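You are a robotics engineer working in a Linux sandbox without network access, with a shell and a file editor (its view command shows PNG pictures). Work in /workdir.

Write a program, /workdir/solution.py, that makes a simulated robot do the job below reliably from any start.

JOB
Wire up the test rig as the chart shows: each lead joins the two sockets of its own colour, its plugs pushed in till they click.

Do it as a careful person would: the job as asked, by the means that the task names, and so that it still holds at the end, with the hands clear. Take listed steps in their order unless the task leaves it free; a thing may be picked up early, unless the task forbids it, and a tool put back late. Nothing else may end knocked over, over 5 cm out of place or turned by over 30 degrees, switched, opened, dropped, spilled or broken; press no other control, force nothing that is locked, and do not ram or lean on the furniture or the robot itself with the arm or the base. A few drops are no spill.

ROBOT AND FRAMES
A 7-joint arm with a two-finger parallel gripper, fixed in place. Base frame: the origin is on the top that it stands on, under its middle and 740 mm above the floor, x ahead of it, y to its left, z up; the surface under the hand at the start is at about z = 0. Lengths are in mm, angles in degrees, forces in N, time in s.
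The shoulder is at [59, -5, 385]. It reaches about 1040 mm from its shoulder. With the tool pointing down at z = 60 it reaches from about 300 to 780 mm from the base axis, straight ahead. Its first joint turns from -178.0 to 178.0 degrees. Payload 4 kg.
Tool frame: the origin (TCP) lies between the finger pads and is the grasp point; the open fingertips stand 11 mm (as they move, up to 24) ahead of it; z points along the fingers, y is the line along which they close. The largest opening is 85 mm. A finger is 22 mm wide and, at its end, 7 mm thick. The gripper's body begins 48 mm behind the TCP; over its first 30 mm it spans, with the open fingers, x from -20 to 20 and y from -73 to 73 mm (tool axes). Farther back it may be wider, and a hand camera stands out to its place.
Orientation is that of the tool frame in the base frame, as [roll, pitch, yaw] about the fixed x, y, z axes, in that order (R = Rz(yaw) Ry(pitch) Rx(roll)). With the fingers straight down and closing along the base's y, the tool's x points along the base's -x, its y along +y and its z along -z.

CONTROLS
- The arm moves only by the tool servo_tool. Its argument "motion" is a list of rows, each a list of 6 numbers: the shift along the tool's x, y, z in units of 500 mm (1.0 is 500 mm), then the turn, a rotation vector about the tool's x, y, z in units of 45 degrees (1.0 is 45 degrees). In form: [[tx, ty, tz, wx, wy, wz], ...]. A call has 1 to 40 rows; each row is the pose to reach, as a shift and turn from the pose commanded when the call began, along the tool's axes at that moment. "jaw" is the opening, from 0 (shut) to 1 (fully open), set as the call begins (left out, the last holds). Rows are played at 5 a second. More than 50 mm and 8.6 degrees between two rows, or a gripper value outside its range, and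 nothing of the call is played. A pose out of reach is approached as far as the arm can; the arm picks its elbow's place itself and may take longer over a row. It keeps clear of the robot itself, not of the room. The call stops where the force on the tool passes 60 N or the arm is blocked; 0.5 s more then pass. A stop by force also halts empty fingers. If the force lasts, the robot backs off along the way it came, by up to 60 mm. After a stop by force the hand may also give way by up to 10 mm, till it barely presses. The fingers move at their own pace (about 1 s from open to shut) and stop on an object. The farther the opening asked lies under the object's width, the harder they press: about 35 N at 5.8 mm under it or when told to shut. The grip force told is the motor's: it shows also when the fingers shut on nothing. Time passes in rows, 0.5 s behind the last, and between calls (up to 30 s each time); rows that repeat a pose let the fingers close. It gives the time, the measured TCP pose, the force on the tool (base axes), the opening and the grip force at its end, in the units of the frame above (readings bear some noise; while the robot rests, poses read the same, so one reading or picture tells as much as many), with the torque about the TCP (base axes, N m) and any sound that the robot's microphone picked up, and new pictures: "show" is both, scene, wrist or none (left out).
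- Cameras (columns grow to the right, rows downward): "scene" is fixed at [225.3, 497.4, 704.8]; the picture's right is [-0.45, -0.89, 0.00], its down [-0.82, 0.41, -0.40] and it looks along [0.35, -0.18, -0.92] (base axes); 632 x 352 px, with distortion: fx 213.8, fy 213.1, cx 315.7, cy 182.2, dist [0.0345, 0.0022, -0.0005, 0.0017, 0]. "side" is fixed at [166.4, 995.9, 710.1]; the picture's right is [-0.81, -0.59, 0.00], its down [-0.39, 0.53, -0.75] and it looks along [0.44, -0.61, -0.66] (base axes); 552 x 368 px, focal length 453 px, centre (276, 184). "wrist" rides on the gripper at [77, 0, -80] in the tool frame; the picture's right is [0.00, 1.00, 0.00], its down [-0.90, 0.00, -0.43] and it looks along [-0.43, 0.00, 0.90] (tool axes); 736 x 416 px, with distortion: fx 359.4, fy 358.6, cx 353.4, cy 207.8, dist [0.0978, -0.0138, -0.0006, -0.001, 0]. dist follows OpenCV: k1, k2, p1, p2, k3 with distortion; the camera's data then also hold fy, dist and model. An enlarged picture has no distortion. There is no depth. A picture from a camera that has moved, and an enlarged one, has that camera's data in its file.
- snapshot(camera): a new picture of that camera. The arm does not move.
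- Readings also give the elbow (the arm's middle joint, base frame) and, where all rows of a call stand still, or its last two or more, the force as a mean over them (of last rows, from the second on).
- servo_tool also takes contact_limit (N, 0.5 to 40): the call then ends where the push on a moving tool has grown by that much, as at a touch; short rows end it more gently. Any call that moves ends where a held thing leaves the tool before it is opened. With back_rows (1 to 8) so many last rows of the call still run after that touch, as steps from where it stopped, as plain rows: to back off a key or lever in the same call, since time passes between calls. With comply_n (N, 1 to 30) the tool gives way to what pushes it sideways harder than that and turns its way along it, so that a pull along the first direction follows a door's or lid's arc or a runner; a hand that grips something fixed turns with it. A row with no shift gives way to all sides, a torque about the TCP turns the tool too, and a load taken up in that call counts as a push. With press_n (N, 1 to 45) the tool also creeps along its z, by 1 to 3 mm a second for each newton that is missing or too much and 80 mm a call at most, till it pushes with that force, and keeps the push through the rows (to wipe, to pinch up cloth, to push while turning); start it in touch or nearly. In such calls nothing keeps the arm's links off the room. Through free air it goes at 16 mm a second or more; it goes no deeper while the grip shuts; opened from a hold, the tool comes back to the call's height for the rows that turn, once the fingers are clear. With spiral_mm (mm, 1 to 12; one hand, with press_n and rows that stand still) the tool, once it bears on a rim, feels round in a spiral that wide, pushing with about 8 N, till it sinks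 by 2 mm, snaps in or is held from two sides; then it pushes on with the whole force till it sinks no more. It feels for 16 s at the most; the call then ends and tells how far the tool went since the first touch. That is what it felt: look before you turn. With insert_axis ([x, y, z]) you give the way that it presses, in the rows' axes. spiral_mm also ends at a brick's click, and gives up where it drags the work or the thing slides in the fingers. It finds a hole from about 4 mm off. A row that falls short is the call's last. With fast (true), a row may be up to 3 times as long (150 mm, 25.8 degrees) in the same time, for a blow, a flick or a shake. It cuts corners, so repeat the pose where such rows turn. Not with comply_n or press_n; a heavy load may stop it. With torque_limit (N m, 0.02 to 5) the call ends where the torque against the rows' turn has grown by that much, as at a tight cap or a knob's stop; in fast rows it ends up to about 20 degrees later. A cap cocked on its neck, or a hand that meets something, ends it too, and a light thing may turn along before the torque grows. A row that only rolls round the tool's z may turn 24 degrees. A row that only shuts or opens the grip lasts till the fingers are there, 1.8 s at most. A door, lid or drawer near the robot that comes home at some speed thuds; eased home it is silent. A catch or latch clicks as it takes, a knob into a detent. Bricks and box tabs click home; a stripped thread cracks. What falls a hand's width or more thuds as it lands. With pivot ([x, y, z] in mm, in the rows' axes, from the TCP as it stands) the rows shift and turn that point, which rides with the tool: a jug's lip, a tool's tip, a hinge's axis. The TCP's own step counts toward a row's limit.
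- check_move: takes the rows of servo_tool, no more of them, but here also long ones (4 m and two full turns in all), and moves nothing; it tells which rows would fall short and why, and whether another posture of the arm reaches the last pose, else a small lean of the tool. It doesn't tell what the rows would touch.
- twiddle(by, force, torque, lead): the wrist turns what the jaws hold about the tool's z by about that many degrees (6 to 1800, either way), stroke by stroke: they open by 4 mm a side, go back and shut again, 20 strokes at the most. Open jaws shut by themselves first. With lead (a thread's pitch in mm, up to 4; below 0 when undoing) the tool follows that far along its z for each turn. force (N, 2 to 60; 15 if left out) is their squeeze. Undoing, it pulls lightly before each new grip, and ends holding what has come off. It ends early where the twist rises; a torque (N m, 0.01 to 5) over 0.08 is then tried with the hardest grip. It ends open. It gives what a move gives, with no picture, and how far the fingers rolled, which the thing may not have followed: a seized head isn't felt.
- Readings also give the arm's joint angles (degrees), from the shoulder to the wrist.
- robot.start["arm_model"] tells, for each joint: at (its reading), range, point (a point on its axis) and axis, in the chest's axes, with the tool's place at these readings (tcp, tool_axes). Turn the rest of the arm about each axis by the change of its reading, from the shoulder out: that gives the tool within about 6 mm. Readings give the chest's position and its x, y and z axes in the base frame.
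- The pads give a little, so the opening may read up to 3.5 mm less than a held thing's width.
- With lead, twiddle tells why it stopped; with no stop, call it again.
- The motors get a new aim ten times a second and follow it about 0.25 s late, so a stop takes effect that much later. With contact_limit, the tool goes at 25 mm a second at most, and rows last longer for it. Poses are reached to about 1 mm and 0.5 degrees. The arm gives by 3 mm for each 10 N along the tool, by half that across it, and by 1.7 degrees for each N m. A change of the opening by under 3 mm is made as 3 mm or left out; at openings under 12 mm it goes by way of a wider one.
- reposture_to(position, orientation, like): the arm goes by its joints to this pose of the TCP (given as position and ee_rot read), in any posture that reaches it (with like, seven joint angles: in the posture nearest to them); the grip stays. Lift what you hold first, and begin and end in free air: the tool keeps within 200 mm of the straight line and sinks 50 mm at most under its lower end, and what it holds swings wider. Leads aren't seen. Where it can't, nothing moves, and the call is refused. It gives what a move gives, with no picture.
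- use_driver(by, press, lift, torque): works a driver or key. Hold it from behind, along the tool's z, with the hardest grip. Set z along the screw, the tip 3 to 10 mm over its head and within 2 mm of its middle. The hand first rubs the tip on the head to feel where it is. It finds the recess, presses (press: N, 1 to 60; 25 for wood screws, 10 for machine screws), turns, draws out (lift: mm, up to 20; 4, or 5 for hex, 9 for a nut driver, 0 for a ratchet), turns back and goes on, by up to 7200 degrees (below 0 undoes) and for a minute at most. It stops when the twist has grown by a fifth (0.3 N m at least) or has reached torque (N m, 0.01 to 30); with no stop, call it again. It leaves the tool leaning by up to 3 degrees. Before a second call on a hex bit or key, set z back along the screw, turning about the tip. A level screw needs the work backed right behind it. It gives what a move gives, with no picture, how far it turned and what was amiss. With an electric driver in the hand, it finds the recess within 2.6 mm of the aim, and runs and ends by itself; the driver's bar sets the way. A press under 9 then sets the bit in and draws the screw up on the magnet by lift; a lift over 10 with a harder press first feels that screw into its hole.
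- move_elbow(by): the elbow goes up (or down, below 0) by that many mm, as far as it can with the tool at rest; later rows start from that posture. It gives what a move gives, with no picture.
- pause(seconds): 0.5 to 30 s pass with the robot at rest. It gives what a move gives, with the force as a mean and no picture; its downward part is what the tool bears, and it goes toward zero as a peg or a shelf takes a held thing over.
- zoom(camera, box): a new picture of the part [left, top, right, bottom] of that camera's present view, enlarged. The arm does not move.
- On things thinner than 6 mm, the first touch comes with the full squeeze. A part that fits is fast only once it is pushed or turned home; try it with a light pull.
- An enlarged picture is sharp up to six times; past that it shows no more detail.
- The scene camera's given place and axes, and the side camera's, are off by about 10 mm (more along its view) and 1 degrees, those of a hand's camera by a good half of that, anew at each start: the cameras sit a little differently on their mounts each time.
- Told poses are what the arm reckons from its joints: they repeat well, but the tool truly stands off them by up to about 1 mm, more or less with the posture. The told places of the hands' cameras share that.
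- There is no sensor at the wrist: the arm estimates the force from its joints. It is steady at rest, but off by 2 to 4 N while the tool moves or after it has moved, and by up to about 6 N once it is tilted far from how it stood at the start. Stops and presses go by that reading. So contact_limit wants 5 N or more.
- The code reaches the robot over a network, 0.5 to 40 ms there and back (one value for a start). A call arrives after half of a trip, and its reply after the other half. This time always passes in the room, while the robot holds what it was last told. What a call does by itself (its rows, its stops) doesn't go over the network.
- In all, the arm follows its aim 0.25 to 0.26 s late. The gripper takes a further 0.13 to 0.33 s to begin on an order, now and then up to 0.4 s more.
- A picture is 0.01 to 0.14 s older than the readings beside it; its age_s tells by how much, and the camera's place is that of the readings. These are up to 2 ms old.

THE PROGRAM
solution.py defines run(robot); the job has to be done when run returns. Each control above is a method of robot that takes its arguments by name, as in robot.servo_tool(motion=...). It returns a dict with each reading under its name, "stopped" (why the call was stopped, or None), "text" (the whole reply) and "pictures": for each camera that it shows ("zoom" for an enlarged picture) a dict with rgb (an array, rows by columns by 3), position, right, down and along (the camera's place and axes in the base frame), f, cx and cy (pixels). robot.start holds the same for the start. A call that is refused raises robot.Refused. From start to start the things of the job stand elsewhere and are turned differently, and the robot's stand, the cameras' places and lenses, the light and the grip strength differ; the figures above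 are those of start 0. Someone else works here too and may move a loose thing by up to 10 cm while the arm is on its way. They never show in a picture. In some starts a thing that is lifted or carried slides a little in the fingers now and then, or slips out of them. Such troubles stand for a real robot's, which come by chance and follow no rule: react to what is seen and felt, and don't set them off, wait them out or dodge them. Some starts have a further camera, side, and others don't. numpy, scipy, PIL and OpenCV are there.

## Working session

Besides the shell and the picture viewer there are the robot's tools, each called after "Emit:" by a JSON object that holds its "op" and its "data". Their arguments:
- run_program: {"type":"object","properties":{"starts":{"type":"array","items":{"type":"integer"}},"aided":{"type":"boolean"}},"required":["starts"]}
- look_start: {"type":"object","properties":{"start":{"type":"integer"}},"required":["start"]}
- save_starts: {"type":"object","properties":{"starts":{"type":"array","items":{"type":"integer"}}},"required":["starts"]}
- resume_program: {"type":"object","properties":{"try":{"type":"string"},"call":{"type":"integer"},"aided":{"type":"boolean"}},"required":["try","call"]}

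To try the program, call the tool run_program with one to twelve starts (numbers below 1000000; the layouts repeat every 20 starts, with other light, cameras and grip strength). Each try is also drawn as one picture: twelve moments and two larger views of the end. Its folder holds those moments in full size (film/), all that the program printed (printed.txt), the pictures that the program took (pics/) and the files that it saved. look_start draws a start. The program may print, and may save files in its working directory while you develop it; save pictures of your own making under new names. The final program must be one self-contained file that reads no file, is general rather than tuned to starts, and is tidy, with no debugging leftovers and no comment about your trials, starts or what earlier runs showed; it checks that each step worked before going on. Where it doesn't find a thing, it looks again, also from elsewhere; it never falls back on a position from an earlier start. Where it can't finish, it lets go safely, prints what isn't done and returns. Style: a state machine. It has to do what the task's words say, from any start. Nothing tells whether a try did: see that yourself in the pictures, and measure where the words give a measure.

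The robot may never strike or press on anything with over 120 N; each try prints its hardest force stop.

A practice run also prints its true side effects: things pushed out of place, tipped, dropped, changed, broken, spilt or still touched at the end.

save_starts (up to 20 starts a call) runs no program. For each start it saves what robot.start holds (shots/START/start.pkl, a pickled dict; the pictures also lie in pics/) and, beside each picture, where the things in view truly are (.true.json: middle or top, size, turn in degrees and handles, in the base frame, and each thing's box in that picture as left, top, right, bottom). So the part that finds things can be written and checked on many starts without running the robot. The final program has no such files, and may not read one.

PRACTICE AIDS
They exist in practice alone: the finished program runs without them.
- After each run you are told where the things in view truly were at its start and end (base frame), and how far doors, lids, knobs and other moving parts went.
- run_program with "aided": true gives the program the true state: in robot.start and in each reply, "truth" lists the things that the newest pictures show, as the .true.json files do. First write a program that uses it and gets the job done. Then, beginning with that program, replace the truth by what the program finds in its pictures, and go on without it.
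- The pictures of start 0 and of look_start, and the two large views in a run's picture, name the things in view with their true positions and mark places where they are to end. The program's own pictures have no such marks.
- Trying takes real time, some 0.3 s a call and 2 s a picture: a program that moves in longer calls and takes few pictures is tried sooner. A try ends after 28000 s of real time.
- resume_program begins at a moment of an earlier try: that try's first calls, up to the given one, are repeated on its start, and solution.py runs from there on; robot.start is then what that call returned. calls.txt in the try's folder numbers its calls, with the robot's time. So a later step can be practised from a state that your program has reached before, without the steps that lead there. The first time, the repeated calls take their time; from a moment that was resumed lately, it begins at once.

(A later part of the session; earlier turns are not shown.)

```bash
cd /workdir && cat src/f_job.py
```

```text
# ----------------------------------------------------------- state machine

class Job:
    """Each state does one step, checks it and gives the next state."""

    TRAVEL_HEIGHT, CLEAR_HEIGHT, LIFT_HEIGHT, CARRY_HEIGHT = 370.0, 150.0, 100.0, 62.0
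    HOVER, STAND_OFF = 80.0, 11.0
    HOLE_DEPTH, HOME_DEPTH, HOME_GAP = 2.8, 8.0, 1.3
    HOPELESS, MOST_TASKS, MOST_TRIES = 25.0, 40, 3

    def __init__(self, robot):
        self.robot = robot
        self.arm = Arm(robot)
        self.mount = np.zeros(6)
        self.eye = View(robot.start["pictures"]["wrist"]).told
        self.eye = Pose(self.arm.pose.to_local(self.eye.position), self.arm.pose.axes.T @ self.eye.axes)
        self.rig = self.bench = None
        self.task = self.grip = self.held = self.ready = None
        self.history, self.proud = [], []
        self.failures = collections.Counter()

    def again(self, state):
        """Counts a failure of the state, and gives the state for another try while any are left."""
        self.failures[state.__name__] += 1
        return state if self.failures[state.__name__] < self.MOST_TRIES else self.finish

    # Looking.

    def look(self):
        picture = self.robot.snapshot(camera="wrist")["pictures"]["wrist"]
        return View(picture, self.mount, (self.arm.pose, self.arm.opening))

    def look_at(self, target, distance, heading, lean, **options):
        """Brings the hand camera to that distance from target and takes a picture."""
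        for more in (0.0, 40.0, 80.0):
            reach = self.eye.to_base([0.0, 0.0, distance + more])
            pose = self.arm.upright(lambda axes: target - axes @ reach, heading, lean)
            if pose and (self.rig is None or self.rig.room(pose.to_base(HAND)) > 15.0):
                self.arm.reach(pose, **options)
                return [self.look()]
        return []

    def nearest_first(self, spots):
        """The spots along the row, beginning at the end that the hand is nearer to."""
        return sorted(spots, reverse=bool(self.rig.flat(self.arm.pose.position)[0] > 0))

    def look_between_fingers(self):
        camera = Pose(self.eye.to_base(self.mount[:3]), self.eye.axes @ turn(self.mount[3:]))
        ends = camera.to_local([[34.0, 0.0, 24.0], [-50.0, 0.0, 16.0]])
        lens = self.robot.start["pictures"]["wrist"]
        (left, top), (right, bottom) = ends[:, :2] / ends[:, 2:] * lens["f"] + (lens["cx"], lens["cy"])
        middle = (left + right) / 2.0
        box = [int(v) for v in (middle - 60.0, top, middle + 60.0, min(bottom, lens["rgb"].shape[0]))]
        picture = self.robot.zoom(camera="wrist", box=box)["pictures"]["zoom"]
        return View(picture, self.mount, (self.arm.pose, self.arm.opening - 1.5))

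    def enlarged(self, camera):
        height, width = self.robot.start["pictures"][camera]["rgb"].shape[:2]
        for left, top in itertools.product((0.0, 0.28, 0.56), repeat=2):
            box = [int(v) for v in (left * width, top * height, (left + 0.44) * width, (top + 0.44) * height)]
            yield View(self.robot.zoom(camera=camera, box=box)["pictures"]["zoom"])

    def searching_views(self):
        yield self.look()
        for _ in range(2):
            self.arm.move(Pose(self.arm.aim.position, tool_axes(self.arm.heading - 120.0)), rest=1)
            yield self.look()
        for camera in ("scene", "side"):
            if camera in self.robot.start["pictures"]:
                yield from self.enlarged(camera)

    def read_bench(self, views, colours=HUES):
        """The loose plugs and the cords that the views show."""
        rig = self.rig
        plugs = [plug for plug in find_plugs(views, colours) if rig.flat(plug.centre)[1] > 3.0
                 and all(np.linalg.norm(plug.tip - socket.centre) > 22.0 for socket in rig.sockets)]
        for view in views:
            rig.hide_rings(view)
        cords = {colour: cord_points(views, colour) for colour in HUES}
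        return Bench(plugs, {colour: points[rig.flat(points)[:, 1] > 0.0] for colour, points in cords.items()})

    # Deciding.

    def effort(self, task):
        """How hard the task's grip is; it grows with each earlier try at the same place."""
        grip = plan_grip(self.arm, self.rig, self.bench, task)
        tries = sum(np.linalg.norm(old.plug.centre - task.plug.centre) < 15.0 for old in self.history)
        return grip.cost + 2.0 * tries if grip else np.inf

    def best_task(self):
        best, least = None, self.HOPELESS
        for cost, task in sorted(next_tasks(self.arm, self.rig, self.bench, self.history), key=lambda pair: pair[0]):
            if cost < least and (total := cost + 0.5 * self.effort(task)) < least:
                best, least = task, total
        return best

    def begin(self, task):
        self.task = task
        self.history.append(Task(**vars(task)))
        self.failures["align"] = self.failures["look_over"] = 0
        return self.approach

    # Moving with a plug.

    def bring(self, spot, height, level=True):
        """Takes the held plug over the spot; tells whether nothing held it back."""
        pose = carrying_pose(self.arm, self.held, self.rig.above(spot, height), self.rig.heading, level)
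        return pose is not None and self.arm.move(pose, step=15.0, contact_limit=12.0)

    def dangle(self, spot, height, **options):
        """Takes the top of the hanging lead over the spot; tells whether nothing held it back."""
        place = self.rig.above(spot, height)
        pose = self.arm.upright(lambda axes: place - axes @ self.held.centre, self.rig.heading)
        return pose is not None and self.arm.move(pose, step=20.0, **options)

    def press(self, way, force):
        """Pushes the held plug towards the rig, up to that force.  The arm gives under the
        load, so the aim turns and sinks against that and the plug stays level."""
        arm, rig = self.arm, self.rig
        lead = max(way - 8.0, 0.0)
        axes = tool_axes(rig.heading, self.held.pitch + 0.11 * lead, -np.degrees(np.arcsin(arm.aim.axes[2, 1])))
        arm.move(Pose(arm.aim.position - way * rig.normal - 0.05 * lead * UP, axes), step=1.5, contact_limit=force)

    def depth(self):
        """How far the held plug's pin is in the socket."""
        return (self.task.socket.centre - self.arm.pose.to_base(self.held.tip)) @ self.rig.normal

    def holding(self):
        low, high = (1.5, 7.0) if self.task.kind == HAUL else (10.5, 14.5)
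        return low < self.arm.opening < high

    # States.

    def locate(self):
        """Finds the leads, and from them the row of sockets that they point to."""
        tries = self.failures["locate"]
        self.arm.rise(self.TRAVEL_HEIGHT + 50.0 * tries, jaw=1.0)
        plugs = []
        for view in self.searching_views():
            plugs += [plug for plug in find_plugs([view], least=0.8 - 0.05 * tries)
                      if all(np.linalg.norm(plug.centre - other.centre) > 30.0 or plug.colour != other.colour
                             for other in plugs)]
            if len(plugs) < 6 - 2 * tries:
                continue
            middle = np.mean([plug.centre for plug in plugs], 0)
            heading = bearing(-np.mean([plug.axis for plug in plugs], 0))
            above = self.arm.upright(lambda axes: middle + UP * 330.0, heading)
            if above and self.arm.move(above):
                self.rig = rough_rig(self.look_at(middle - 70.0 * direction(heading), 400.0, heading, 12.0))
            if self.rig:
                return self.survey
        return self.again(self.locate)

    def survey(self):
        """Measures the sockets and the hand camera's mount from many sides."""
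        views, aside = [], (0.0, 45.0, -45.0)[self.failures["survey"]]
        for along, distance, swing, lean in ((160, 330, 0, 20), (-160, 330, 0, 20), (-210, 260, -40, 18),
                                             (-210, 230, 25, 25), (-20, 250, 45, 22), (-20, 220, 0, 35),
                                             (20, 250, -45, 18), (210, 250, -30, 12), (210, 270, 40, 18),
                                             (240, 230, 0, 15)):
            target = self.rig.frame.to_base([along + aside, 0.0, SOCKET_HEIGHT])
            views += self.look_at(target, distance, self.rig.heading + swing, lean)
            if len(views) > 1 and not self.rig.complete:
                self.rig = rough_rig(views) or self.rig
        rig, mount = calibrate(views)
        if rig is None or not rig.complete:
            return self.again(self.survey)
        self.rig, self.mount = rig, mount
        return self.look_over

    def look_over(self):
        """Looks over the whole bench and at every socket; from other sides, if the last look gave no task."""
        rig = self.rig
        self.arm.rise(self.CLEAR_HEIGHT)
        swing = (0.0, 35.0, -35.0)[self.failures["look_over"]]
        views = [view for *spot, lean in self.nearest_first([(220, 95, -3), (70, 110, -12), (-70, 95, -3), (-220, 110, -10)])
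                 for view in self.look_at(rig.above(spot, 0.0), 330.0 + abs(swing), rig.heading + swing, lean, jaw=1.0)]
        as_expected = all(socket.filled == bool(plug_at_socket(views, rig, socket)) for socket in rig.sockets)
        self.bench = self.read_bench(views)
        return self.choose if as_expected and not rig.wired else self.verify

    def verify(self):
        """Measures from close by whether the plugs in the sockets are home."""
        rig = self.rig
        views = [view for *spot, lean in self.nearest_first([(240, 15, 0), (120, 25, -8), (0, 15, 5), (-120, 25, -8), (-240, 15, 5)])
                 for view in self.look_at(rig.above(spot, SOCKET_HEIGHT), 200.0, rig.heading, lean, jaw=1.0)]
        plugs = measure_seating(views, rig)
        for socket in rig.sockets:
            socket.filled = socket in plugs
        self.proud = [socket for socket, plug in plugs.items() if socket.gap(plug) > self.HOME_GAP]
        for socket in self.proud:
            if sum(old.kind == PRESS_HOME and old.socket is socket for old in self.history) < self.MOST_TRIES:
                return self.begin(Task(PRESS_HOME, plugs[socket], socket))
        return self.finish if rig.wired else self.choose

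    def choose(self):
        """Picks the next task."""
        if len(self.history) >= self.MOST_TASKS:
            return self.finish
        task = self.best_task()
        return self.begin(task) if task else self.again(self.look_over)

    def approach(self):
        """Measures the plug from close by and brings the open fingers over it."""
        arm, rig, task = self.arm, self.rig, self.task
        views = [view for spot in ((-50.0, -20.0, 0.0), (50.0, -20.0, 0.0), (0.0, 50.0, 0.0))
                 for view in self.look_at(task.plug.centre + rig.frame.axes @ spot, 190.0, rig.heading, 0.0, jaw=1.0)]
        seated = measure_seating(views, rig) if task.seated else {}
        near = self.read_bench(views, [task.plug.colour])
        if task.kind == HAUL:
            near.plugs = cord_pieces(rig, near, task.plug.colour)
        found = [plug for plug in list(seated.values()) or near.plugs
                 if np.linalg.norm(plug.centre - task.plug.centre) < 25.0]
        if not found:
            return self.look_over
        task.plug = min(found, key=lambda plug: np.linalg.norm(plug.centre - task.plug.centre))
        self.grip = plan_grip(arm, rig, near, task)
        if not self.grip or not arm.reach(self.grip.pose.shifted(-self.HOVER * self.grip.pose.axes[:, 2]),
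                                          jaw=GRIP_OPENING / FULL_OPENING):
            return self.look_over
        if task.kind != HAUL and not task.seated:
            plug = fit_loose_plug([self.look()], task.plug)
            if plug.score < 0.55 or np.linalg.norm(plug.centre - task.plug.centre) > 4.0:
                return self.look_over
            task.plug = plug
            self.grip = plan_grip(arm, rig, near, task)
        return self.grasp if self.grip else self.look_over

    def grasp(self):
        """Goes down and shuts the fingers."""
        arm, rig, task, pose = self.arm, self.rig, self.task, self.grip.pose
        arm.move(pose.shifted(-45.0 * pose.axes[:, 2]))
        if not arm.move(pose, step=5.0, rest=1, contact_limit=12.0):
            return self.release
        arm.set_opening(0.0)
        if not self.holding():
            return self.release
        held = task.plug.in_frame(arm.pose)
        self.held = Plug(held.colour, held.centre * (1.0, 0.0, 1.0), direction(180.0, held.pitch))
        if task.kind == PRESS_HOME:
            self.bring((rig.along(task.socket), rig.flat(task.plug.centre)[1]), task.socket.centre[2])
            return self.push
        return self.unplug if task.seated else self.lift

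    def unplug(self):
        """Draws the plug straight out of its socket."""
        if not self.arm.move(self.arm.aim.shifted(35.0 * self.rig.normal), step=3.0, contact_limit=22.0):
            return self.release
        self.task.socket.filled = False
        return self.lift

    def lift(self):
        """Takes what the fingers hold straight up, above the other leads."""
        if not self.arm.rise(self.LIFT_HEIGHT + FINGER_TIP, step=8.0, contact_limit=12.0):
            return self.lay_down
        return self.hoist if self.task.kind in (LAY_IN, HAUL) else self.carry

    def hoist(self):
        """Lifts the lead till it hangs free, which draws it out of the others and lets it untwist."""
        along = self.rig.flat(self.arm.pose.position)[0]
        free = self.dangle((0.75 * along, 100.0), HANG_HEIGHT + 55.0, contact_limit=12.0)
        return self.lay_out if free and self.holding() else self.lay_down

    def lay_out(self):
        """Stands the hanging end on the bench, tips it over and pays out the cord towards the socket."""
        task = self.task
        along = self.rig.along(task.socket)
        way = np.array([np.sign(along - task.spot[0]), 0.0])
        top = task.spot - 35.0 * way - (0.0, HANG_OUT - 5.0)
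        if not self.dangle(top, HANG_HEIGHT + 55.0, rest=4, contact_limit=12.0):
            return self.lay_down
        for spot, height in ((top, HANG_HEIGHT), (top + 150.0 * way, 220.0), ((along, 80.0), 90.0)):
            if not self.dangle(spot, height):
                return self.lay_down
        return self.lay_down if task.kind == HAUL else self.carry

    def carry(self):
        """Takes the plug to its spot, or to a place before its socket."""
        rig, task = self.rig, self.task
        if task.kind == PARK:
            self.bring(task.spot, self.CARRY_HEIGHT, level=False)
            return self.lay_down
        middle = np.mean([rig.along(socket) for socket in rig.of_colour(task.socket.colour)])
        goal = (rig.along(task.socket) + 30.0 * np.sign(middle - rig.along(task.socket)), 80.0)
        return self.inspect if self.bring(goal, self.CARRY_HEIGHT) else self.lay_down

    def inspect(self):
        """Measures how the plug now sits in the fingers."""
        if not self.holding():
            return self.lay_down
        held = fit_held_plug(self.look_between_fingers(), self.arm.pose, self.held)
        if held.score < 0.55 or abs(held.pitch) > 30.0:
            return self.lay_down
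        self.held = held
        return self.align if firm(held) and can_insert(self.arm, self.rig, held, self.task.socket) else self.lay_down

    def align(self):
        """Sets the pin before the hole, and corrects that by a picture of both."""
        arm, rig, socket = self.arm, self.rig, self.task.socket
        place = socket.centre + (PLUG_HALF + self.STAND_OFF) * rig.normal
        if not self.bring(rig.flat(place), self.CARRY_HEIGHT - 5.0):
            return self.lay_down
        pose = carrying_pose(arm, self.held, place, rig.heading)
        if pose is None or not arm.move(pose, step=5.0, rest=2):
            return self.lay_down
        offset = hole_offset(self.look_between_fingers(), rig, socket) or 0.0
        error = place + offset * rig.frame.axes[:, 0] - arm.pose.to_base(self.held.centre)
        self.ready = pose.shifted(error - (self.STAND_OFF - 5.0) * rig.normal)
        return self.probe

    def probe(self):
        """Feels gently for the hole.  The camera can't tell where on its line of sight
        the plug sits in the fingers, so a miss is followed by tries along that line."""
        arm, centre = self.arm, self.held.centre
        sight = self.held.tip - self.eye.position
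        for deeper in (0.0, 1.8, -1.8, 3.6):
            slide = sight * deeper / sight[2]
            self.held.centre = centre + slide
            if not arm.move(self.ready.shifted(-self.ready.axes @ slide), step=4.0, rest=1) or not self.holding():
                break
            self.press(26.0, 8.0)
            if arm.clicked or self.depth() > self.HOLE_DEPTH:
                return self.push
            arm.move(arm.aim.shifted(5.0 * self.rig.normal))
        self.held.centre = centre
        return self.back_off

    def push(self):
        """Pushes the plug home, till it clicks."""
        for force in (24.0, 33.0):
            self.press(force + 14.0, force)
            if self.arm.clicked or not self.holding() or self.depth() > self.HOME_DEPTH:
                self.task.socket.filled = self.arm.clicked
                return self.release
        return self.back_off

    def back_off(self):
        """Draws the plug back after a miss, for another try or a new grip."""
        self.failures["align"] += 1
        if not self.arm.move(self.arm.pose.shifted(25.0 * self.rig.normal), step=4.0, contact_limit=14.0):
            return self.release
        self.arm.move(self.arm.aim.shifted(UP * (self.CARRY_HEIGHT - SOCKET_HEIGHT)), step=10.0, contact_limit=12.0)
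        return self.carry if self.failures["align"] < 2 else self.lay_down

    def lay_down(self):
        """Lays what the fingers hold on the bench: at the task's spot, or else at a free one near by."""
        arm, rig = self.arm, self.rig
        if arm.opening > 1.5:
            here = rig.flat(arm.pose.to_base(self.held.centre))
            if arm.reading["stopped"] or self.task.socket:
                back = rig.flat(self.task.plug.centre) - here if arm.reading["stopped"] else np.zeros(2)
                near = here + back * 40.0 / max(np.linalg.norm(back), 40.0)
                self.bring(free_spot(arm, rig, self.bench, self.held.colour, near), self.CARRY_HEIGHT, level=False)
            lowest = min(arm.aim.to_base(HAND[:4])[:, 2].min() - 1.5, arm.aim.to_base(self.held.centre)[2] - LYING_HEIGHT)
            arm.move(arm.aim.shifted(-UP * lowest), step=5.0, contact_limit=7.0)
        return self.release

    def release(self):
        """Takes the load off, opens the fingers and leaves along them."""
        arm, self.held = self.arm, None
        if np.linalg.norm(arm.aim.position - arm.pose.position) > 2.0:
            arm.move(arm.pose)
        arm.set_opening(GRIP_OPENING)
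        arm.move(arm.aim.shifted(-40.0 * arm.aim.axes[:, 2]), step=20.0)
        return self.look_over

    def recover(self):
        """After a fault: lets go safely, and goes on with a new look."""
        self.arm.aim = self.arm.pose
        if self.held:
            return self.lay_down
        return self.look_over if self.bench else self.locate

    def finish(self):
        """Takes the hand clear and tells what is left undone."""
        if self.held:
            self.lay_down()
            self.release()
        self.arm.rise(280.0)
        self.arm.set_opening(FULL_OPENING)
        return None

    def report(self):
        if self.bench is None:
            print("Not done: the rig's sockets were not found, and no lead is plugged in.")
            return
        for socket in self.rig.sockets:
            if not socket.filled or socket in self.proud:
                print(f"Not done: a plug of the {socket.colour} lead is not {'home' if socket.filled else 'in'}.")


def run(robot):
    job = Job(robot)
    state = job.locate
    while state:
        try:
            state = state()
        except Exception as fault:
            print(f"Fault in {state.__name__}: {fault!r}")
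            state = None if state == job.finish else job.again(job.recover)
    job.report()
```

```bash
cd /workdir && cat src/e_plan.py
```

```text
# ------------------------------------------------------------------- grips

@dataclass
class Bench:
    """What lies before the rig: the loose plugs, and each lead's points in space."""
    plugs: list
    cords: dict

    def of_colour(self, colour):
        return [plug for plug in self.plugs if plug.colour == colour]


LAY_IN, PLUG_IN, PRESS_HOME, PARK, HAUL = "lay in", "plug in", "press home", "park", "haul"


@dataclass
class Task:
    """LAY_IN: lift the whole lead by the plug, land its other end at spot, and push the plug in.
    PLUG_IN: push in the plug of a lead whose other end is in.
    PRESS_HOME: push on a plug that stands proud of its socket.
    PARK: move the plug out of the way, to spot.
    HAUL: lift the lead by its cord and lay it out; plug stands for the piece of cord."""
    kind: str
    plug: Plug
    socket: Socket = None
    spot: np.ndarray = None

    @property
    def seated(self):
        return self.socket is not None and self.socket.filled


@dataclass
class Grip:
    pose: Pose
    cost: float


def hand_size(back, opening):
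    """Half sizes of the hand along the tool's x and y, at distances back from the fingertips."""
    return (np.interp(back, (10, 14, 36, 38, 100, 120), (11, 13.5, 13.5, 20, 20, 40)),
            np.interp(back, (0, 10, 14, 50, 72), (7.5, 8, 15, 33, 60)) + opening / 2.0)


def hand_outline():
    """Points on the edges of the hand and its camera, in the tool frame; the fingertips first."""
    back = np.arange(0.0, 200.0, 6.0)
    edge = np.column_stack([*hand_size(back, GRIP_OPENING), FINGER_TIP - back])
    corners = edge[:, None] * np.array([(1, 1, 1), (1, -1, 1), (-1, 1, 1), (-1, -1, 1)])
    return np.vstack([corners.reshape(-1, 3), list(itertools.product((55, 102), (-24, 24), (-56, -104)))])


def grip_styles():
    """(cost, lean, roll, back, side, bite), cheapest first.  The fingers take the plug back of
    its middle and side of its axis, and their tips pass that axis by bite."""
    styles = itertools.product(range(-28, 25, 4), np.arange(-10.0, 10.1, 2.5), (5.0, 2.0, 8.0, 11.0),
                               (0.0, -2.5, 2.5), (4.6, 2.2))
    return sorted((abs(lean) / 14.0 + abs(roll) / 8.0 + (back - 5.0) ** 2 / 24.0 + abs(side) / 10.0 + (4.6 - bite) / 2.0,
                   lean, roll, back, side, bite) for lean, roll, back, side, bite in styles)


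HAND = hand_outline()
GRIP_STYLES = grip_styles()


def intrusion(pose, points):
    """How deep each point of a cord lies in the way of the fingers."""
    x, y, z = pose.to_local(points).T
    width, breadth = hand_size(FINGER_TIP - z, GRIP_OPENING)
    depth = np.minimum.reduce([FINGER_TIP - z, width - abs(x), breadth - abs(y)]) + CORD_RADIUS
    return np.clip(depth, 0.0, 4.0)


def obstacles(rig, bench, plug):
    """Points of leads around the plug, with how much it matters to touch each."""
    points, weights = [], []
    for colour, cord in bench.cords.items():
        offset = cord - plug.centre
        keep = np.linalg.norm(offset[:, :2], axis=1) < 70.0
        if colour == plug.colour:
            along = np.clip(offset @ plug.axis, -36.0, PLUG_HALF)
            keep &= np.linalg.norm((offset - np.outer(along, plug.axis))[:, :2], axis=1) > 10.0
        points.append(cord[keep])
        weights.append(np.where(cord[keep, 2] > 12.0, 0.04 if rig.filled(colour) else 0.02, 0.01))
    for socket in rig.sockets:
        if socket.filled and socket.gap(plug) > 12.0:
            points.append(socket.centre + [rig.frame.axes @ (side, out, 4.0)
                                           for side in (-7.0, 7.0) for out in np.arange(2.0, 50.0, 4.0)])
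            weights.append(np.ones(len(points[-1])))
    return np.concatenate(points), np.concatenate(weights)


def carrying_pose(arm, held, place, heading, level=True):
    """The tool's pose that brings the held plug to place, its cord towards heading."""
    return arm.upright(lambda axes: place - axes @ held.centre, heading, held.pitch, rolls_only=level)


def firm(held):
    """Whether the pads hold the plug's body along a line, so that it can't swivel under a push."""
    span = np.clip(held.centre[0] + np.array([-BODY_HALF, BODY_HALF]), -PAD_HALF, PAD_HALF)
    bites = FINGER_TIP - held.centre[2] - (span - held.centre[0]) * held.axis[2] / held.axis[0]
    return bites.min() > 1.5 and np.ptp(span) > 15.0


def can_insert(arm, rig, held, socket):
    pose = carrying_pose(arm, held, socket.centre + (BODY_HALF - 0.5) * rig.normal, rig.heading)
    return pose is not None and rig.room(pose.to_base(HAND)) > 1.5


def plan_grip(arm, rig, bench, task):
    """The best grip for the task, or None.  One that has to be changed on the way costs more."""
    plug, floor = task.plug, -0.8 if task.kind == HAUL else 1.0
    points, weights = obstacles(rig, bench, plug)
    best, fits = None, {}
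    for cost, lean, roll, back, side, bite in GRIP_STYLES:
        if best and cost >= best.cost:
            break
        axes = tool_axes(bearing(-plug.axis), lean + plug.pitch - LYING_PITCH, roll)
        pose = Pose(plug.centre - back * plug.axis - axes @ (0.0, side, FINGER_TIP - bite), axes)
        lack = max(floor - pose.to_base(HAND[:4])[:, 2].min(), 0.0) / -axes[2, 2]
        pose = pose.shifted(-lack * axes[:, 2])
        if (bite - lack + 8.0 * abs(np.tan(np.radians(lean))) < 2.0 or not arm.in_reach(pose)
                or rig.room(pose.to_base(HAND)) < 2.0):
            continue
        cost += lack / 3.0 + intrusion(pose, points) @ weights
        if task.kind not in (PARK, HAUL):
            held = plug.in_frame(pose)
            if firm(held) and (lean, back) not in fits:
                fits[lean, back] = can_insert(arm, rig, held, task.socket)
            cost += 0.0 if firm(held) and fits[lean, back] else 2.5
        if best is None or cost < best.cost:
            best = Grip(pose, cost)
    return best


# ------------------------------------------------------------ order of work

SPOTS = np.array(list(itertools.product(np.arange(-360.0, 301.0, 15.0), np.arange(60.0, 181.0, 15.0))))
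LYING_SPAN = 0.8 * CORD_LENGTH


def socket_for(rig, bench, plug):
    """The socket for a loose plug.  A cord keeps its bend, so the plug from
    which it bends to the right belongs in the left socket."""
    towards = plug.axis
    for other in bench.of_colour(plug.colour)[:2]:
        if other is not plug:
            chord = other.centre - plug.centre
            crossed = chord @ (chord - 80.0 * (other.axis - plug.axis)) < 0
            towards = -chord if crossed else chord
    bend = np.cross(towards, bench.cords[plug.colour].mean(0) - plug.centre)[2]
    return rig.empty(plug.colour)[0 if bend > 0 else -1]


def clear_of_wired(rig, colour, spots):
    """By how much plugs at the spots keep out of the loop that the lead makes once it is plugged in."""
    low, high = (rig.along(socket) for socket in rig.of_colour(colour))
    half = (high - low) / 2.0 + 10.0
    radius = min(half, 85.0)
    depth = BODY_HALF + PLUG_HALF + (CORD_LENGTH - high + low) / 2.0 + 0.43 * radius
    beyond = abs(spots - ((low + high) / 2.0, 0.0)) - (half - radius, depth - radius)
    return np.linalg.norm(np.maximum(beyond, 0.0), axis=1) - radius - 18.0


def clear_of_loose(rig, bench, colour, spots):
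    """By how much the spots keep out of the loop that the lead makes while it is loose."""
    cord = rig.flat(bench.cords[colour])
    cord = cord[cord[:, 1] > 15.0]
    if len(cord) < 100 or rig.filled(colour):
        return np.full(len(spots), np.inf)
    sides = ConvexHull(cord).equations
    return (spots @ sides[:, :2].T + sides[:, 2]).max(1)


def spot_costs(arm, rig, bench, colour, axis=(0.0, 1.0)):
    """How badly each of SPOTS suits a plug that lies along axis: for other
    leads near it, above all raised ones, and for the arm's reach."""
    others = np.concatenate([cord for c, cord in bench.cords.items() if c != colour] + [[UP * 50.0]])

    def room(points):
        tree = cKDTree(rig.flat(points))
        return np.minimum.reduce([tree.query(SPOTS + np.multiply(axis, k))[0] for k in (-18.0, 0.0, 18.0)])

    distance = np.linalg.norm(SPOTS - rig.flat(arm.shoulder), axis=1)
    return (1.5 * ramp(room(others), 34.0, 8.0) + 1.5 * ramp(room(others[others[:, 2] > 12.0]), 44.0, 12.0)
            + 3.0 * ramp(distance, REACH[1] - 10.0, REACH[1] + 70.0))


def free_spot(arm, rig, bench, colour, near):
    """A spot near the given one where a plug can lie clear of the other leads."""
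    costs = spot_costs(arm, rig, bench, colour) + np.linalg.norm(SPOTS - near, axis=1) / 45.0
    for socket in rig.filled(colour):
        costs += 10.0 * (np.linalg.norm(SPOTS - rig.flat(socket.centre), axis=1) > LYING_SPAN)
    return SPOTS[costs.argmin()]


def landing(arm, rig, bench, socket, history):
    """The cost and the best spot, not tried before, for a lead's loose end while its other end is in the socket."""
    other = next(s for s in rig.of_colour(socket.colour) if s is not socket)
    offsets = SPOTS - rig.flat(socket.centre)
    costs = spot_costs(arm, rig, bench, socket.colour, (1.0, 0.0)) + np.linalg.norm(
        SPOTS - (rig.along(other), 150.0), axis=1) / 300.0
    for task in history:
        if task.kind == LAY_IN and task.socket is socket:
            costs += 0.6 * ramp(np.linalg.norm(SPOTS - task.spot, axis=1), 50.0, 10.0)
    fits = ((offsets[:, 0] * np.sign(rig.along(other) - rig.along(socket)) > 120.0)
            & (offsets[:, 1] > 100.0) & (np.linalg.norm(offsets, axis=1) < LYING_SPAN))
    return costs[fits].min(), SPOTS[fits][costs[fits].argmin()]


def parking(arm, rig, bench, colour, earlier):
    """The cost of having a lead wait for the earlier ones, and the first task that prepares for it, if any.
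    Its plugs must not lie on a lead that is lifted, and one of them must stay uncovered."""
    plugs = sorted(bench.of_colour(colour)[:2], key=rig.along)
    if len(plugs) < 2 or not earlier:
        return 0.0, None
    now = rig.flat([plug.centre for plug in plugs])
    upset = np.min([clear_of_loose(rig, bench, other, now) for other in earlier], 0) < 0.0
    covered = np.min([clear_of_wired(rig, other, now) for other in earlier], 0) < 0.0
    if not upset.any() and not covered.all():
        return 0.8 * covered.sum(), None
    free = np.min([np.minimum(clear_of_wired(rig, other, SPOTS), clear_of_loose(rig, bench, other, SPOTS))
                   for other in HUES if other in earlier or rig.filled(other)], 0) > 10.0
    suit = spot_costs(arm, rig, bench, colour)[free] + ramp(SPOTS[free, 1], 140.0, 260.0)
    places = [np.vstack([spot, SPOTS[free]]) for spot in now]
    costs = [np.append(stay, 1.0 + suit + np.linalg.norm(SPOTS[free] - spot, axis=1) / 200.0)
             for spot, stay in zip(now, np.where(upset, np.inf, 0.8 * covered))]
    apart = places[1][None] - places[0][:, None]
    total = costs[0][:, None] + costs[1][None] + abs(apart[..., 1]) / 200.0
    total[(apart[..., 0] < 50.0) | (np.linalg.norm(apart, axis=2) > 220.0)] = total[0, 0] = np.inf
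    picks = np.unravel_index(total.argmin(), total.shape)
    if total[picks] > 8.0:
        return 8.0, None
    first = max((k for k in (0, 1) if picks[k]), key=lambda k: abs(places[k][picks[k], 0] - now[1 - k, 0]))
    return total[picks], Task(PARK, plugs[first], spot=places[first][picks[first]])


def cord_pieces(rig, bench, colour):
    """Straight pieces of a cord that lie on the bench."""
    cord = bench.cords[colour]
    cord = cord[rig.flat(cord)[:, 1] < 235.0]
    pieces = []
    for point in cord[::8]:
        around = cord[np.linalg.norm((cord - point)[:, :2], axis=1) < 14.0]
        if len(around) < 15 or any(np.linalg.norm(point - piece.centre) < 15.0 for piece in pieces):
            continue
        middle = np.median(around, 0)
        _, spread, axes = np.linalg.svd(around[:, :2] - middle[:2], full_matrices=False)
        if spread[1] < 0.25 * spread[0] and middle[2] < 6.5:
            axis = np.append(axes[0], 0.0)
            pieces.append(Plug(colour, np.append(middle[:2], CORD_RADIUS), axis * np.sign(-axis @ rig.normal)))
    return pieces


def finishing_tasks(arm, rig, bench, history, colour):
    """(cost, task) for a lead that has one end in: plug in the other, or else take it out and lay it anew."""
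    for plug in bench.of_colour(colour)[:1]:
        yield 0.0, Task(PLUG_IN, plug, rig.empty(colour)[0])
    socket = rig.filled(colour)[0]
    seated = Plug(colour, socket.centre + BODY_HALF * rig.normal, -rig.normal)
    yield 2.5, Task(LAY_IN, seated, socket, landing(arm, rig, bench, socket, history)[1])


def starting_tasks(arm, rig, bench, history, colour):
    """(cost, task) for a loose lead: lay it in by either plug, or else haul it into the open."""
    landings = {socket: landing(arm, rig, bench, socket, history) for socket in rig.empty(colour)}
    for plug in bench.of_colour(colour)[:2]:
        socket = socket_for(rig, bench, plug)
        yield 0.5 * landings[socket][0], Task(LAY_IN, plug, socket, landings[socket][1])
    socket = min(landings, key=lambda s: landings[s][0])
    for piece in cord_pieces(rig, bench, colour):
        yield 4.5, Task(HAUL, piece, socket, landings[socket][1])


def next_tasks(arm, rig, bench, history):
    """(cost, task) for each way to go on.  A lead that has been begun is best finished first.
    The others are ordered so as to cover few loose plugs, those near their sockets first,
    and what is still in the way is parked."""
    begun = [colour for colour in HUES if rig.filled(colour) and rig.empty(colour)]
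    for colour in begun:
        yield from finishing_tasks(arm, rig, bench, history, colour)
    loose = [colour for colour in HUES if not rig.filled(colour)]
    parked = collections.Counter(task.plug.colour for task in history if task.kind == PARK)
    park = functools.lru_cache(None)(lambda colour, earlier: parking(arm, rig, bench, colour, earlier))
    way = {colour: abs(sum(rig.along(plug) - rig.along(socket)
                           for plug, socket in zip(bench.of_colour(colour), rig.of_colour(colour)))) for colour in loose}
    costs = {order: sum(park(colour, frozenset(order[:k]))[0] - k * way[colour] / 2000.0
                        for k, colour in enumerate(order)) for order in itertools.permutations(loose)}
    for first in loose:
        order = min((order for order in costs if order[0] == first), key=costs.get)
        cost = costs[order] - min(costs.values()) + 7.0 * bool(begun)
        blockers = [park(colour, frozenset(order[:k]))[1] for k, colour in enumerate(order)
                    if k and parked[colour] < 4 and park(colour, frozenset([first]))[1]]
        blockers = [task for task in blockers if task]
        yield from ((cost + 0.3, task) for task in blockers)
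        for more, task in starting_tasks(arm, rig, bench, history, first):
            yield cost + more + 5.0 * bool(blockers), task
```

```bash
cd /workdir && cat src/c_view.py src/z_debug.py
```

```text
# ---------------------------------------------------------------- pictures

def ramp(values, low, high):
    return np.clip((values - low) / (high - low), 0.0, 1.0)


def hand_boxes(opening):
    """Boxes that hold the gripper, each as its eight corners in the tool frame."""
    half = opening / 2.0
    tip = FINGER_TIP - 13.0 * (opening / FULL_OPENING) ** 2.5
    parts = [(11.0, (half, half + 7.5, tip), (half, half + 8.0, tip - 10.0)),
             (13.5, (half + 4.0, half + 13.0, tip - 10.0), (half, half + 33.0, tip - 50.0)),
             (20.0, (half, half + 20.0, tip - 36.0), (0.0, 73.0, -62.0))]
    boxes = [[(sx * x, side * y, z) for sx in (-1, 1) for *ys, z in ends for y in ys]
             for x, *ends in parts for side in (-1, 1)]
    return np.array(boxes)


class View:
    """A picture with its camera; paint[colour] and dark run from 0 to 1."""

    def __init__(self, picture, mount=np.zeros(6), hand=None):
        self.told = Pose(np.array(picture["position"], float),
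                         np.column_stack([picture[k] for k in ("right", "down", "along")]))
        self.remount(mount)
        self.lens = np.array([[picture["f"], 0, picture["cx"]],
                              [0, picture.get("fy", picture["f"]), picture["cy"]], [0, 0, 1.0]])
        self.distortion = np.array(picture.get("dist", np.zeros(5)), float)
        self.sort_colours(np.asarray(picture["rgb"], np.float32))
        self.open = np.ones(self.dark.shape, np.float32)
        if hand is not None:
            for box in hand_boxes(hand[1]):
                self.hide(hand[0].to_base(box))

    def remount(self, mount):
        self.camera = Pose(self.told.to_base(mount[:3]), self.told.axes @ turn(mount[3:]))

    def sort_colours(self, rgb):
        rgb = cv2.GaussianBlur(rgb, (0, 0), 0.6)
        top = rgb.max(2)
        grey = (rgb.min(2) > 0.7 * top) & (top > 0.6 * np.percentile(top, 80))
        level = np.median(rgb[grey], 0) if grey.any() else np.full(3, 110.0)
        hue, saturation, value = cv2.split(cv2.cvtColor((rgb / level).astype(np.float32), cv2.COLOR_RGB2HSV))
        self.chroma = saturation * value
        vivid = ramp(saturation, 0.2, 0.45) * ramp(self.chroma, 0.05, 0.13)
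        self.paint = {colour: (vivid * ramp(abs(wrap(hue - centre)), 24.0, 16.0)).astype(np.float32)
                      for colour, centre in HUES.items()}
        self.any_paint = np.maximum.reduce(list(self.paint.values()))
        self.dark = (ramp(value, 0.7, 0.45) * (1.0 - self.any_paint)).astype(np.float32)

    def hide(self, points):
        """Takes the hull of the points out of the open part of the picture."""
        if self.camera.to_local(points)[:, 2].min() > 0:
            hull = cv2.convexHull(np.clip(self.project(points), -3000, 3000).astype(np.int32))
            cv2.fillConvexPoly(self.open, hull, 0.0)
            cv2.polylines(self.open, [hull], True, 0.0, 6)

    def project(self, points):
        local = self.camera.to_local(points)
        depth = np.maximum(local[..., 2], 1e-3)
        x, y = local[..., 0] / depth, local[..., 1] / depth
        k1, k2, p1, p2, _ = self.distortion
        r2 = np.minimum(x * x + y * y, 4.0)
        gain = 1.0 + k1 * r2 + k2 * r2 * r2
        u = x * gain + np.clip(2 * p1 * x * y + p2 * (r2 + 2 * x * x), -0.1, 0.1)
        v = y * gain + np.clip(2 * p2 * x * y + p1 * (r2 + 2 * y * y), -0.1, 0.1)
        return np.stack([u, v], -1) * np.diag(self.lens)[:2] + self.lens[:2, 2]

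    def flatten(self, pixels):
        pixels = np.asarray(pixels, float).reshape(-1, 1, 2)
        return cv2.undistortPoints(pixels, self.lens, self.distortion).reshape(-1, 2)

    def rays(self, pixels):
        flat = self.flatten(pixels)
        return unit(np.column_stack([flat, np.ones(len(flat))]) @ self.camera.axes.T)

    def on_plane(self, pixels, point, normal=UP):
        rays = self.rays(pixels)
        return self.camera.position + rays * (((point - self.camera.position) @ normal) / (rays @ normal))[:, None]

    @staticmethod
    def sample(image, pixels):
        """Values of image at pixels; 0 outside it."""
        u, v = np.moveaxis(np.rint(np.clip(pixels, -1, 1e4)).astype(int), -1, 0)
        inside = (u >= 0) & (u < image.shape[1]) & (v >= 0) & (v < image.shape[0])
        return image[v * inside, u * inside] * inside

    def sees(self, points):
        return self.sample(self.open, self.project(points)) > 0


# ------------------------------------------------------------------- plugs

def plug_match(view, colour, centres, axes):
    """How well each pose explains the picture (1 at best), and whether it is in view."""
    sight = unit(centres - view.camera.position)
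    along = (sight * axes).sum(-1, keepdims=True)
    slant = np.minimum(abs(along) / np.sqrt(np.maximum(1.0 - along ** 2, 1e-3)), 1.5)
    across = unit(np.cross(axes, sight))

    def look(lengths, widths):
        spots = [centres + axes * a + across * b for a in lengths for b in widths]
        pixels = view.project(np.stack(spots, -2))
        own = view.sample(view.paint[colour], pixels)
        return own, view.sample(view.any_paint, pixels) - own, view.sample(view.dark, pixels)

    own, other, _ = look((-9, -4.5, 0, 4.5, 9, 12.5), (-4, 0, 4))
    body = (own + 0.6 * other).mean(-1) * ramp(own.mean(-1), 0.15, 0.45)
    flanks = look((-10, -3, 4, 11), (-9.5, 9.5))[0].mean(-1)
    nose = look([BODY_HALF + 3.0 + COLLAR_RADIUS * slant], (-4, 0, 4))[0].mean(-1)
    hidden = np.where(along < 0, BODY_RADIUS * slant, 0.0)
    _, other, dark = look([np.maximum(a - hidden, -PLUG_HALF - 2.0) for a in (-17.5, -20.0)], (-1, 1))
    boot = (dark + 0.6 * other).mean(-1)
    own, other, _ = look([-PLUG_HALF - 3.0 * slant - a for a in (2.5, 5.0)], (-2, 0, 2))
    cord = (own + 0.5 * other).max(-1)
    gloom = look((-21, -26), (-10, 10))[2].mean(-1)
    score = body * (0.4 + 0.4 * boot * (1.0 - 0.7 * gloom) + 0.2 * cord) - 0.4 * flanks - 0.15 * nose
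    return score, view.sees(centres + axes * BODY_HALF) & view.sees(centres - axes * PLUG_HALF)


def joint_match(views, colour, centres, axes):
    """The match over all views that see a pose; the worst of three or more is left out."""
    scores, seen = map(np.array, zip(*(plug_match(view, colour, centres, axes) for view in views)))
    count = seen.sum(0)
    worst = np.where(seen, scores, np.inf).min(0)
    total = (scores * seen).sum(0) - np.where(count > 2, worst, 0.0)
    return total / np.maximum(count - (count > 2), 1)


def plug_outline(origin, rays, centre, axis):
    """Distances (below 0 inside) from rays to the body as it shows, and to the cord's stub."""
    offset = centre - origin
    cos = rays @ axis
    sin = np.sqrt(np.maximum(1.0 - cos ** 2, 1e-4))
    along = (cos * (rays @ offset) - offset @ axis) / sin ** 2
    apart = abs(np.cross(rays, axis) @ offset) / sin

    def cylinder(start, end, radius):
        half = np.sqrt(np.maximum(radius ** 2 - apart ** 2, 0.0)) * abs(cos) / sin
        return np.maximum(apart - radius, sin * np.maximum(along - half - end, start - along - half))

    body = np.minimum(cylinder(-BODY_HALF + 0.4, BODY_HALF, BODY_RADIUS),
                      cylinder(COLLAR_FROM, BODY_HALF, COLLAR_RADIUS))
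    boot = np.minimum(cylinder(-PLUG_HALF, -BODY_HALF, 3.2), cylinder(-19.0, -BODY_HALF, 3.9))
    return np.where(cos > 0, np.maximum(body, -boot), body)


def fit_plug(views, plug, pose_of, spread, may_be_hidden=True):
    """Fits the plug's outline to the views.  pose_of maps small changes to a
    centre and an axis; spread tells how large each change is expected to be.
    One more unknown is how much the picture's blur swells the outline."""
    spread = np.append(spread, 0.5)
    change = np.zeros(len(spread))
    for band in (4.0, 1.5):
        centre, axis = pose_of(change[:-1])
        patches = []
        for view in views:
            if not view.sees(centre):
                continue
            corners = view.project(centre + 24.0 * np.array(list(itertools.product((-1, 1), repeat=3))))
            low = np.maximum(corners.min(0), 0).astype(int)
            high = np.minimum(corners.max(0), np.array(view.dark.shape[::-1]) - 1).astype(int)
            pixel = np.linalg.norm(centre - view.camera.position) / view.lens[0, 0]
            stride = max(1, int(0.3 / pixel))
            v, u = np.mgrid[low[1]:high[1]:stride, low[0]:high[0]:stride].reshape(2, -1)
            rays = view.rays(np.column_stack([u, v]))
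            own = view.paint[plug.colour][v, u]
            keep = ((abs(plug_outline(view.camera.position, rays, centre, axis)) < band + pixel)
                    & ((view.any_paint[v, u] - own) * may_be_hidden < 0.3) & (view.open[v, u] > 0))
            patches.append((view.camera.position, rays[keep], own[keep], max(0.6 * pixel, band / 8.0),
                            np.sqrt(stride * pixel) * 2.0))

        def misfit(values):
            pose, swell = pose_of(values[:-1]), values[-1]
            return np.concatenate([weight * (expit((swell - plug_outline(origin, rays, *pose)) / blur) - own)
                                   for origin, rays, own, blur, weight in patches] + [values / spread])

        change = least_squares(misfit, change, x_scale=spread, max_nfev=15, ftol=1e-4).x
    return Plug(plug.colour, *pose_of(change[:-1]))


def fit_loose_plug(views, plug):
    """Refines a plug's pose.  Its height and pitch are kept where one view cannot tell
    them, and are those of a plug on the bench where they come out near that."""
    def fit(start, pitch, give):
        return fit_plug(views, plug, lambda c: (start + c[:3], direction(bearing(plug.axis) + c[3], pitch + c[4])),
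                        np.array([5.0, 5.0, give, 10.0, 3.0 * give]))

    plug = fit(plug.centre, plug.pitch, 1.5 if len(views) > 1 else 0.02)
    if len(views) > 1 and plug.centre[2] < LYING_HEIGHT + 1.2:
        plug = fit(np.append(plug.centre[:2], LYING_HEIGHT), LYING_PITCH, 0.02)
    plug.score = float(joint_match(views, plug.colour, plug.centre, plug.axis))
    return plug


def fit_held_plug(view, hand, held):
    """Refines the pose of a plug in the fingers.  One view cannot tell how deep in them it lies."""
    def fit(start, give):
        def pose_of(change):
            return hand.to_base(start.centre + change[:3]), hand.axes @ direction(180.0, start.pitch + change[3])
        return fit_plug([view], start, pose_of, np.array([3.0, 0.5, 0.05, give]), False).in_frame(hand)

    plug = fit(fit(held, 10.0), 10.0)
    if abs(plug.pitch - held.pitch) < 4.5:
        plug = fit(held, 0.3)
    seen = plug.in_base(hand)
    plug.score = float(plug_match(view, plug.colour, seen.centre, seen.axis)[0])
    return plug


def plug_seeds(view, colour):
    """Likely poses of lying plugs in one view, from the thick parts of the paint."""
    mask = (view.paint[colour] > 0.5).astype(np.uint8)
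    thickness = cv2.distanceTransform(mask, cv2.DIST_L2, 5)
    v, u = np.nonzero(thickness > 1.2)
    if not len(u):
        return []
    pixels = np.column_stack([u, v])
    downward = view.rays(pixels)[:, 2] < -0.35
    if not downward.any():
        return []
    spots = view.on_plane(pixels[downward], UP * LYING_HEIGHT)
    radius = thickness[v, u][downward] * view.camera.to_local(spots)[:, 2] / view.lens[0, 0]
    spots = spots[(radius > 3.2) & (radius < 10.0)]
    spots = spots[np.unique(np.rint(spots / 1.5), axis=0, return_index=True)[1]]
    if not len(spots):
        return []
    spots = spots[::len(spots) // 1200 + 1]
    axes = direction(np.arange(0.0, 360.0, 12.0))
    centres, axes = np.repeat(spots, len(axes), 0), np.tile(axes, (len(spots), 1))
    scores, seen = plug_match(view, colour, centres, axes)
    scores, seeds = scores * seen, []
    while scores.max() > 0.45 and len(seeds) < 6:
        best = scores.argmax()
        seeds.append(Plug(colour, centres[best], axes[best], scores[best]))
        scores[np.linalg.norm(centres - centres[best], axis=1) < 11.0] = 0.0
    return seeds


def find_plugs(views, colours=HUES, least=0.6):
    """All plugs that the views show, best first."""
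    found = []
    for colour in colours:
        raised = []
        for view in views:
            for seed in plug_seeds(view, colour):
                heights = np.arange(LYING_HEIGHT, 48.0, 2.0) if len(views) > 1 else np.array([LYING_HEIGHT])
                sight = seed.centre - view.camera.position
                centres = seed.centre + np.outer((heights - LYING_HEIGHT) / sight[2], sight)
                scores = joint_match(views, colour, centres, np.tile(seed.axis, (len(centres), 1)))
                best = (scores - 0.003 * heights).argmax()
                raised.append(Plug(colour, centres[best], seed.axis, scores[best]))
        tried = []
        for seed in sorted(raised, key=lambda plug: -plug.score):
            if seed.score < 0.45 or any(np.linalg.norm(seed.centre - spot) < 11.0 for spot in tried):
                continue
            plug = fit_loose_plug(views, seed)
            if plug.score >= least and all(np.linalg.norm(plug.centre - spot) >= 11.0 for spot in tried):
                found.append(plug)
                tried.append(plug.centre)
    return sorted(found, key=lambda plug: -plug.score)


def cord_points(views, colour):
    """Points of a lead in space: each painted pixel at the lowest height on which the views agree."""
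    heights = np.arange(CORD_RADIUS, 50.0, 2.0)
    paint = [np.minimum(1.3 * cv2.GaussianBlur(view.paint[colour], (0, 0), 1.0), 1.0) for view in views]
    points = [np.zeros((0, 3))]
    for view in views:
        broad = cv2.morphologyEx((view.paint[colour] > 0.3).astype(np.uint8), cv2.MORPH_OPEN, np.ones((41, 41)))
        v, u = np.nonzero((view.paint[colour] > 0.8) & (view.open > 0) & (cv2.dilate(broad, np.ones((21, 21))) == 0))
        if not len(u):
            continue
        rays = view.rays(np.column_stack([u, v])[::2])
        rays = rays[rays[:, 2] < -0.3]
        spots = view.camera.position + rays[:, None] * ((heights - view.camera.position[2]) / rays[:, 2:])[..., None]
        votes, voters = np.zeros(spots.shape[:2]), np.zeros(spots.shape[:2])
        for other, image in zip(views, paint):
            if other is not view:
                pixels = other.project(spots)
                seen = other.sample(other.open, pixels)
                covered = other.sample(other.any_paint, pixels)
                votes += seen * np.maximum(other.sample(image, pixels), 0.4 * covered)
                voters += seen
        agreement = np.where(voters > 0, votes / np.maximum(voters, 1), 0.0)
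        agreement[:, 0] = np.where(voters.max(1) > 0, agreement[:, 0], 1.0)
        best = (agreement - 0.004 * heights).argmax(1)
        rows = np.arange(len(spots))
        points.append(spots[rows, best][agreement[rows, best] > 0.55])
    points = np.concatenate(points)
    return points[np.unique(np.rint(points / 1.5), axis=0, return_index=True)[1]]


import pickle, time, functools
np.set_printoptions(precision=1,suppress=True,linewidth=200)
_log=open('log.txt','w')
def LOG(*a): print(*a,file=_log,flush=True)
_n=[0]; _calls=[0]; _J=[None]
_vinit=View.__init__
def _init(self,picture,mount=np.zeros(6),hand=None):
    _vinit(self,picture,mount,hand)
    _n[0]+=1; self.n=_n[0]
    pic=dict(picture); pic['rgb']=cv2.imencode('.png',np.asarray(picture['rgb']),[cv2.IMWRITE_PNG_COMPRESSION,1])[1]
    pickle.dump((pic,mount,None if hand is None else (hand[0].position,hand[0].axes,hand[1])),open(f'v{_n[0]:03d}.pkl','wb'))
View.__init__=_init
def _sd(p):
    j=_J[0]
    return j.rig.frame.to_local(p) if j.rig is not None else p
def _pl(p):
    j=_J[0]
    return f'{p.colour}{_sd(p.centre)} h{wrap(bearing(-p.axis)-(j.rig.heading if j.rig else 0)):.0f} p{p.pitch:.0f} sc{p.score:.2f}'
def _wrap(name,show):
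    f=globals()[name]
    def g(*a,**k):
        r=f(*a,**k); t=show(r,*a,**k)
        if t: LOG('    ',name,t)
        return r
    globals()[name]=g
def _tk(t):
    j=_J[0]
    return _pl(t.plug)+' '+t.kind+(f' spot {t.spot}' if t.spot is not None else '')+(f' -> {j.rig.along(t.socket):.0f}' if t.socket else '')
_quiet=[False]
def _gr(r,arm,rig,bench,task):
    if _quiet[0]: return None
    if r is None: return _tk(task)+' None'
    h=task.plug.in_frame(r.pose)
    return f'{_tk(task)} cost {r.cost:.2f} held {h.centre} lean {h.pitch:.0f} roll {np.degrees(np.arcsin(r.pose.axes[2,1])):.0f}'+_true(task.plug)
_wrap('plan_grip',_gr)
_T=[None]
def _true(p,hand=None):
    if not _T[0]: return ''
    T=_T[0]['things'] if isinstance(_T[0],dict) else _T[0]
    T=[t for t in T if t['name']==p.colour+' plug']
    if not T: return ''
    t=min(T,key=lambda t:np.linalg.norm(np.array(t['centre'])-p.centre))
    q=Plug(p.colour,np.array(t['centre']),direction(t['yaw']+90,t['tilt']-90))
    if hand is not None:
        q=q.in_frame(hand); return f' TRUE {q.centre} p{q.pitch:.0f}'
    return f' ERR {(p.centre-q.centre)@_J[0].rig.frame.axes} h{wrap(bearing(p.axis)-bearing(q.axis)):.0f} p{p.pitch-q.pitch:.0f}'
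_wrap('fit_held_plug',lambda h,v,hand,b:f'v{v.n} {b.centre} p{b.pitch:.1f} -> {h.centre} p{h.pitch:.1f} sc{h.score:.2f}'+_true(h.in_base(hand),hand))
_nt=next_tasks
def next_tasks(*a):
    r=list(_nt(*a)); LOG('     options',' | '.join(f'{c:.1f} {t.plug.colour[0]}{_J[0].rig.along(t.plug):.0f}'+(f'P{t.spot}' if t.spot is not None else '') for c,t in sorted(r,key=lambda x:x[0])[:5])); return r
_bt=Job.best_task
def _best(self):
    _quiet[0]=True; t=_bt(self); _quiet[0]=False; LOG('     TASK',t and _tk(t)); return t
Job.best_task=_best
_wrap('hole_offset',lambda r,v,*a:f'v{v.n} {r if r is None else round(r,2)}')
_wrap('calibrate',lambda r,*a:r[0] and f'mount {r[1]} at {r[0].frame.position} {r[0].heading:.2f} '+' '.join(f'{s.colour[0]}{r[0].frame.to_local(s.centre)}' for s in r[0].sockets))
_seat=[]
_wrap('plug_at_socket',lambda r,v,rig,s:r and _seat.append(f'{s.colour[0]}{rig.along(s):.0f}:{r.score:.2f}/{s.gap(r):.1f}'))
_wrap('measure_seating',lambda r,v,rig:f'{[x.n for x in v]} '+' '.join(f'{s.colour[0]}{rig.along(s):.0f}:{s.gap(p):.1f}/{p.pitch:.0f}' for s,p in r.items()))
_rb=Job.read_bench
def _read(self,views,*a,**k):
    b=_rb(self,views,*a,**k)
    if _seat: LOG('     seats',' '.join(_seat)); _seat.clear()
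    LOG('     bench',[v.n for v in views],'; '.join(_pl(p) for p in b.plugs))
    pickle.dump(dict(frame=(self.rig.frame.position,self.rig.frame.axes),sockets=[(s.colour,s.centre,s.filled) for s in self.rig.sockets],
        plugs=[(p.colour,p.centre,p.axis,p.score) for p in b.plugs],cords={c:v.astype(np.float32) for c,v in b.cords.items()},views=[v.n for v in views]),open(f'b{views[0].n:03d}.pkl','wb'))
    return b
Job.read_bench=_read
class _Robot:
    def __init__(s,r): s._r=r
    def __getattr__(s,n):
        f=getattr(s._r,n)
        if not callable(f) or n=='Refused': return f
        def g(**k):
            _calls[0]+=1; r=f(**k)
            if r.get('pictures') and 'truth' in r: _T[0]=r['truth']
            if n=='servo_tool' and (r['stopped'] or r.get('heard') or 'press_n' in k):
                LOG(f"     call {_calls[0]} stop: {str(r['stopped']).replace('the force on the tool changed by as much as was asked','LIMIT').split('; the commanded')[0]} | heard {r.get('heard')} F{r['contact_force']} w{r['grip_width']} at {_sd(np.array(r['position']))}")
            return r
        return g
def run(robot):
    import traceback
    j=_J[0]=Job(_Robot(robot)); state=j.locate; trace=[]
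    while state:
        name=state.__name__; c=_calls[0]
        if name in('look_over','lay_down','back_off','finish','survey','verify'): LOG(f'[{name}] call {c} t={j.arm.reading["time"]} v{_n[0]} cpu {time.process_time():.0f}')
        try: state=state()
        except Exception:
            LOG(traceback.format_exc()); trace.append('FAULT'); state=None if state==j.finish else j.again(j.recover)
        trace.append({'look_over':'ov','locate':'lo','lay_out':'out'}.get(name,name[:2]))
        if name=='probe' and _calls[0]-c>2: trace[-1]+=str((_calls[0]-c+1)//3)
        if state==j.approach: trace.append('\n'+j.task.plug.colour[0].upper()+{HAUL:'c',PARK:'p',PRESS_HOME:'h',PLUG_IN:'2',LAY_IN:'u' if j.task.seated else '1'}[j.task.kind])
        if _seat: LOG('     seats',' '.join(_seat)); _seat.clear()
        if name in('probe','push') and j.task.socket: LOG(f'     after {name}: tip-socket {(j.arm.pose.to_base(j.held.tip)-j.task.socket.centre)@j.rig.frame.axes} rot {j.arm.reading["ee_rot"]}')
    t=' '.join(trace).replace(' ap gr li ho out ca',' H').replace(' ap gr un li ho out ca',' H').replace(' ap gr li ca',' L').replace(' H in al pr pu re','+').replace(' L in al pr pu re','+').replace('p L la re','p').replace(' ov ch \n',' \n').replace(' \n',', ')
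    print(t); LOG('TRACE',t); j.report()
```

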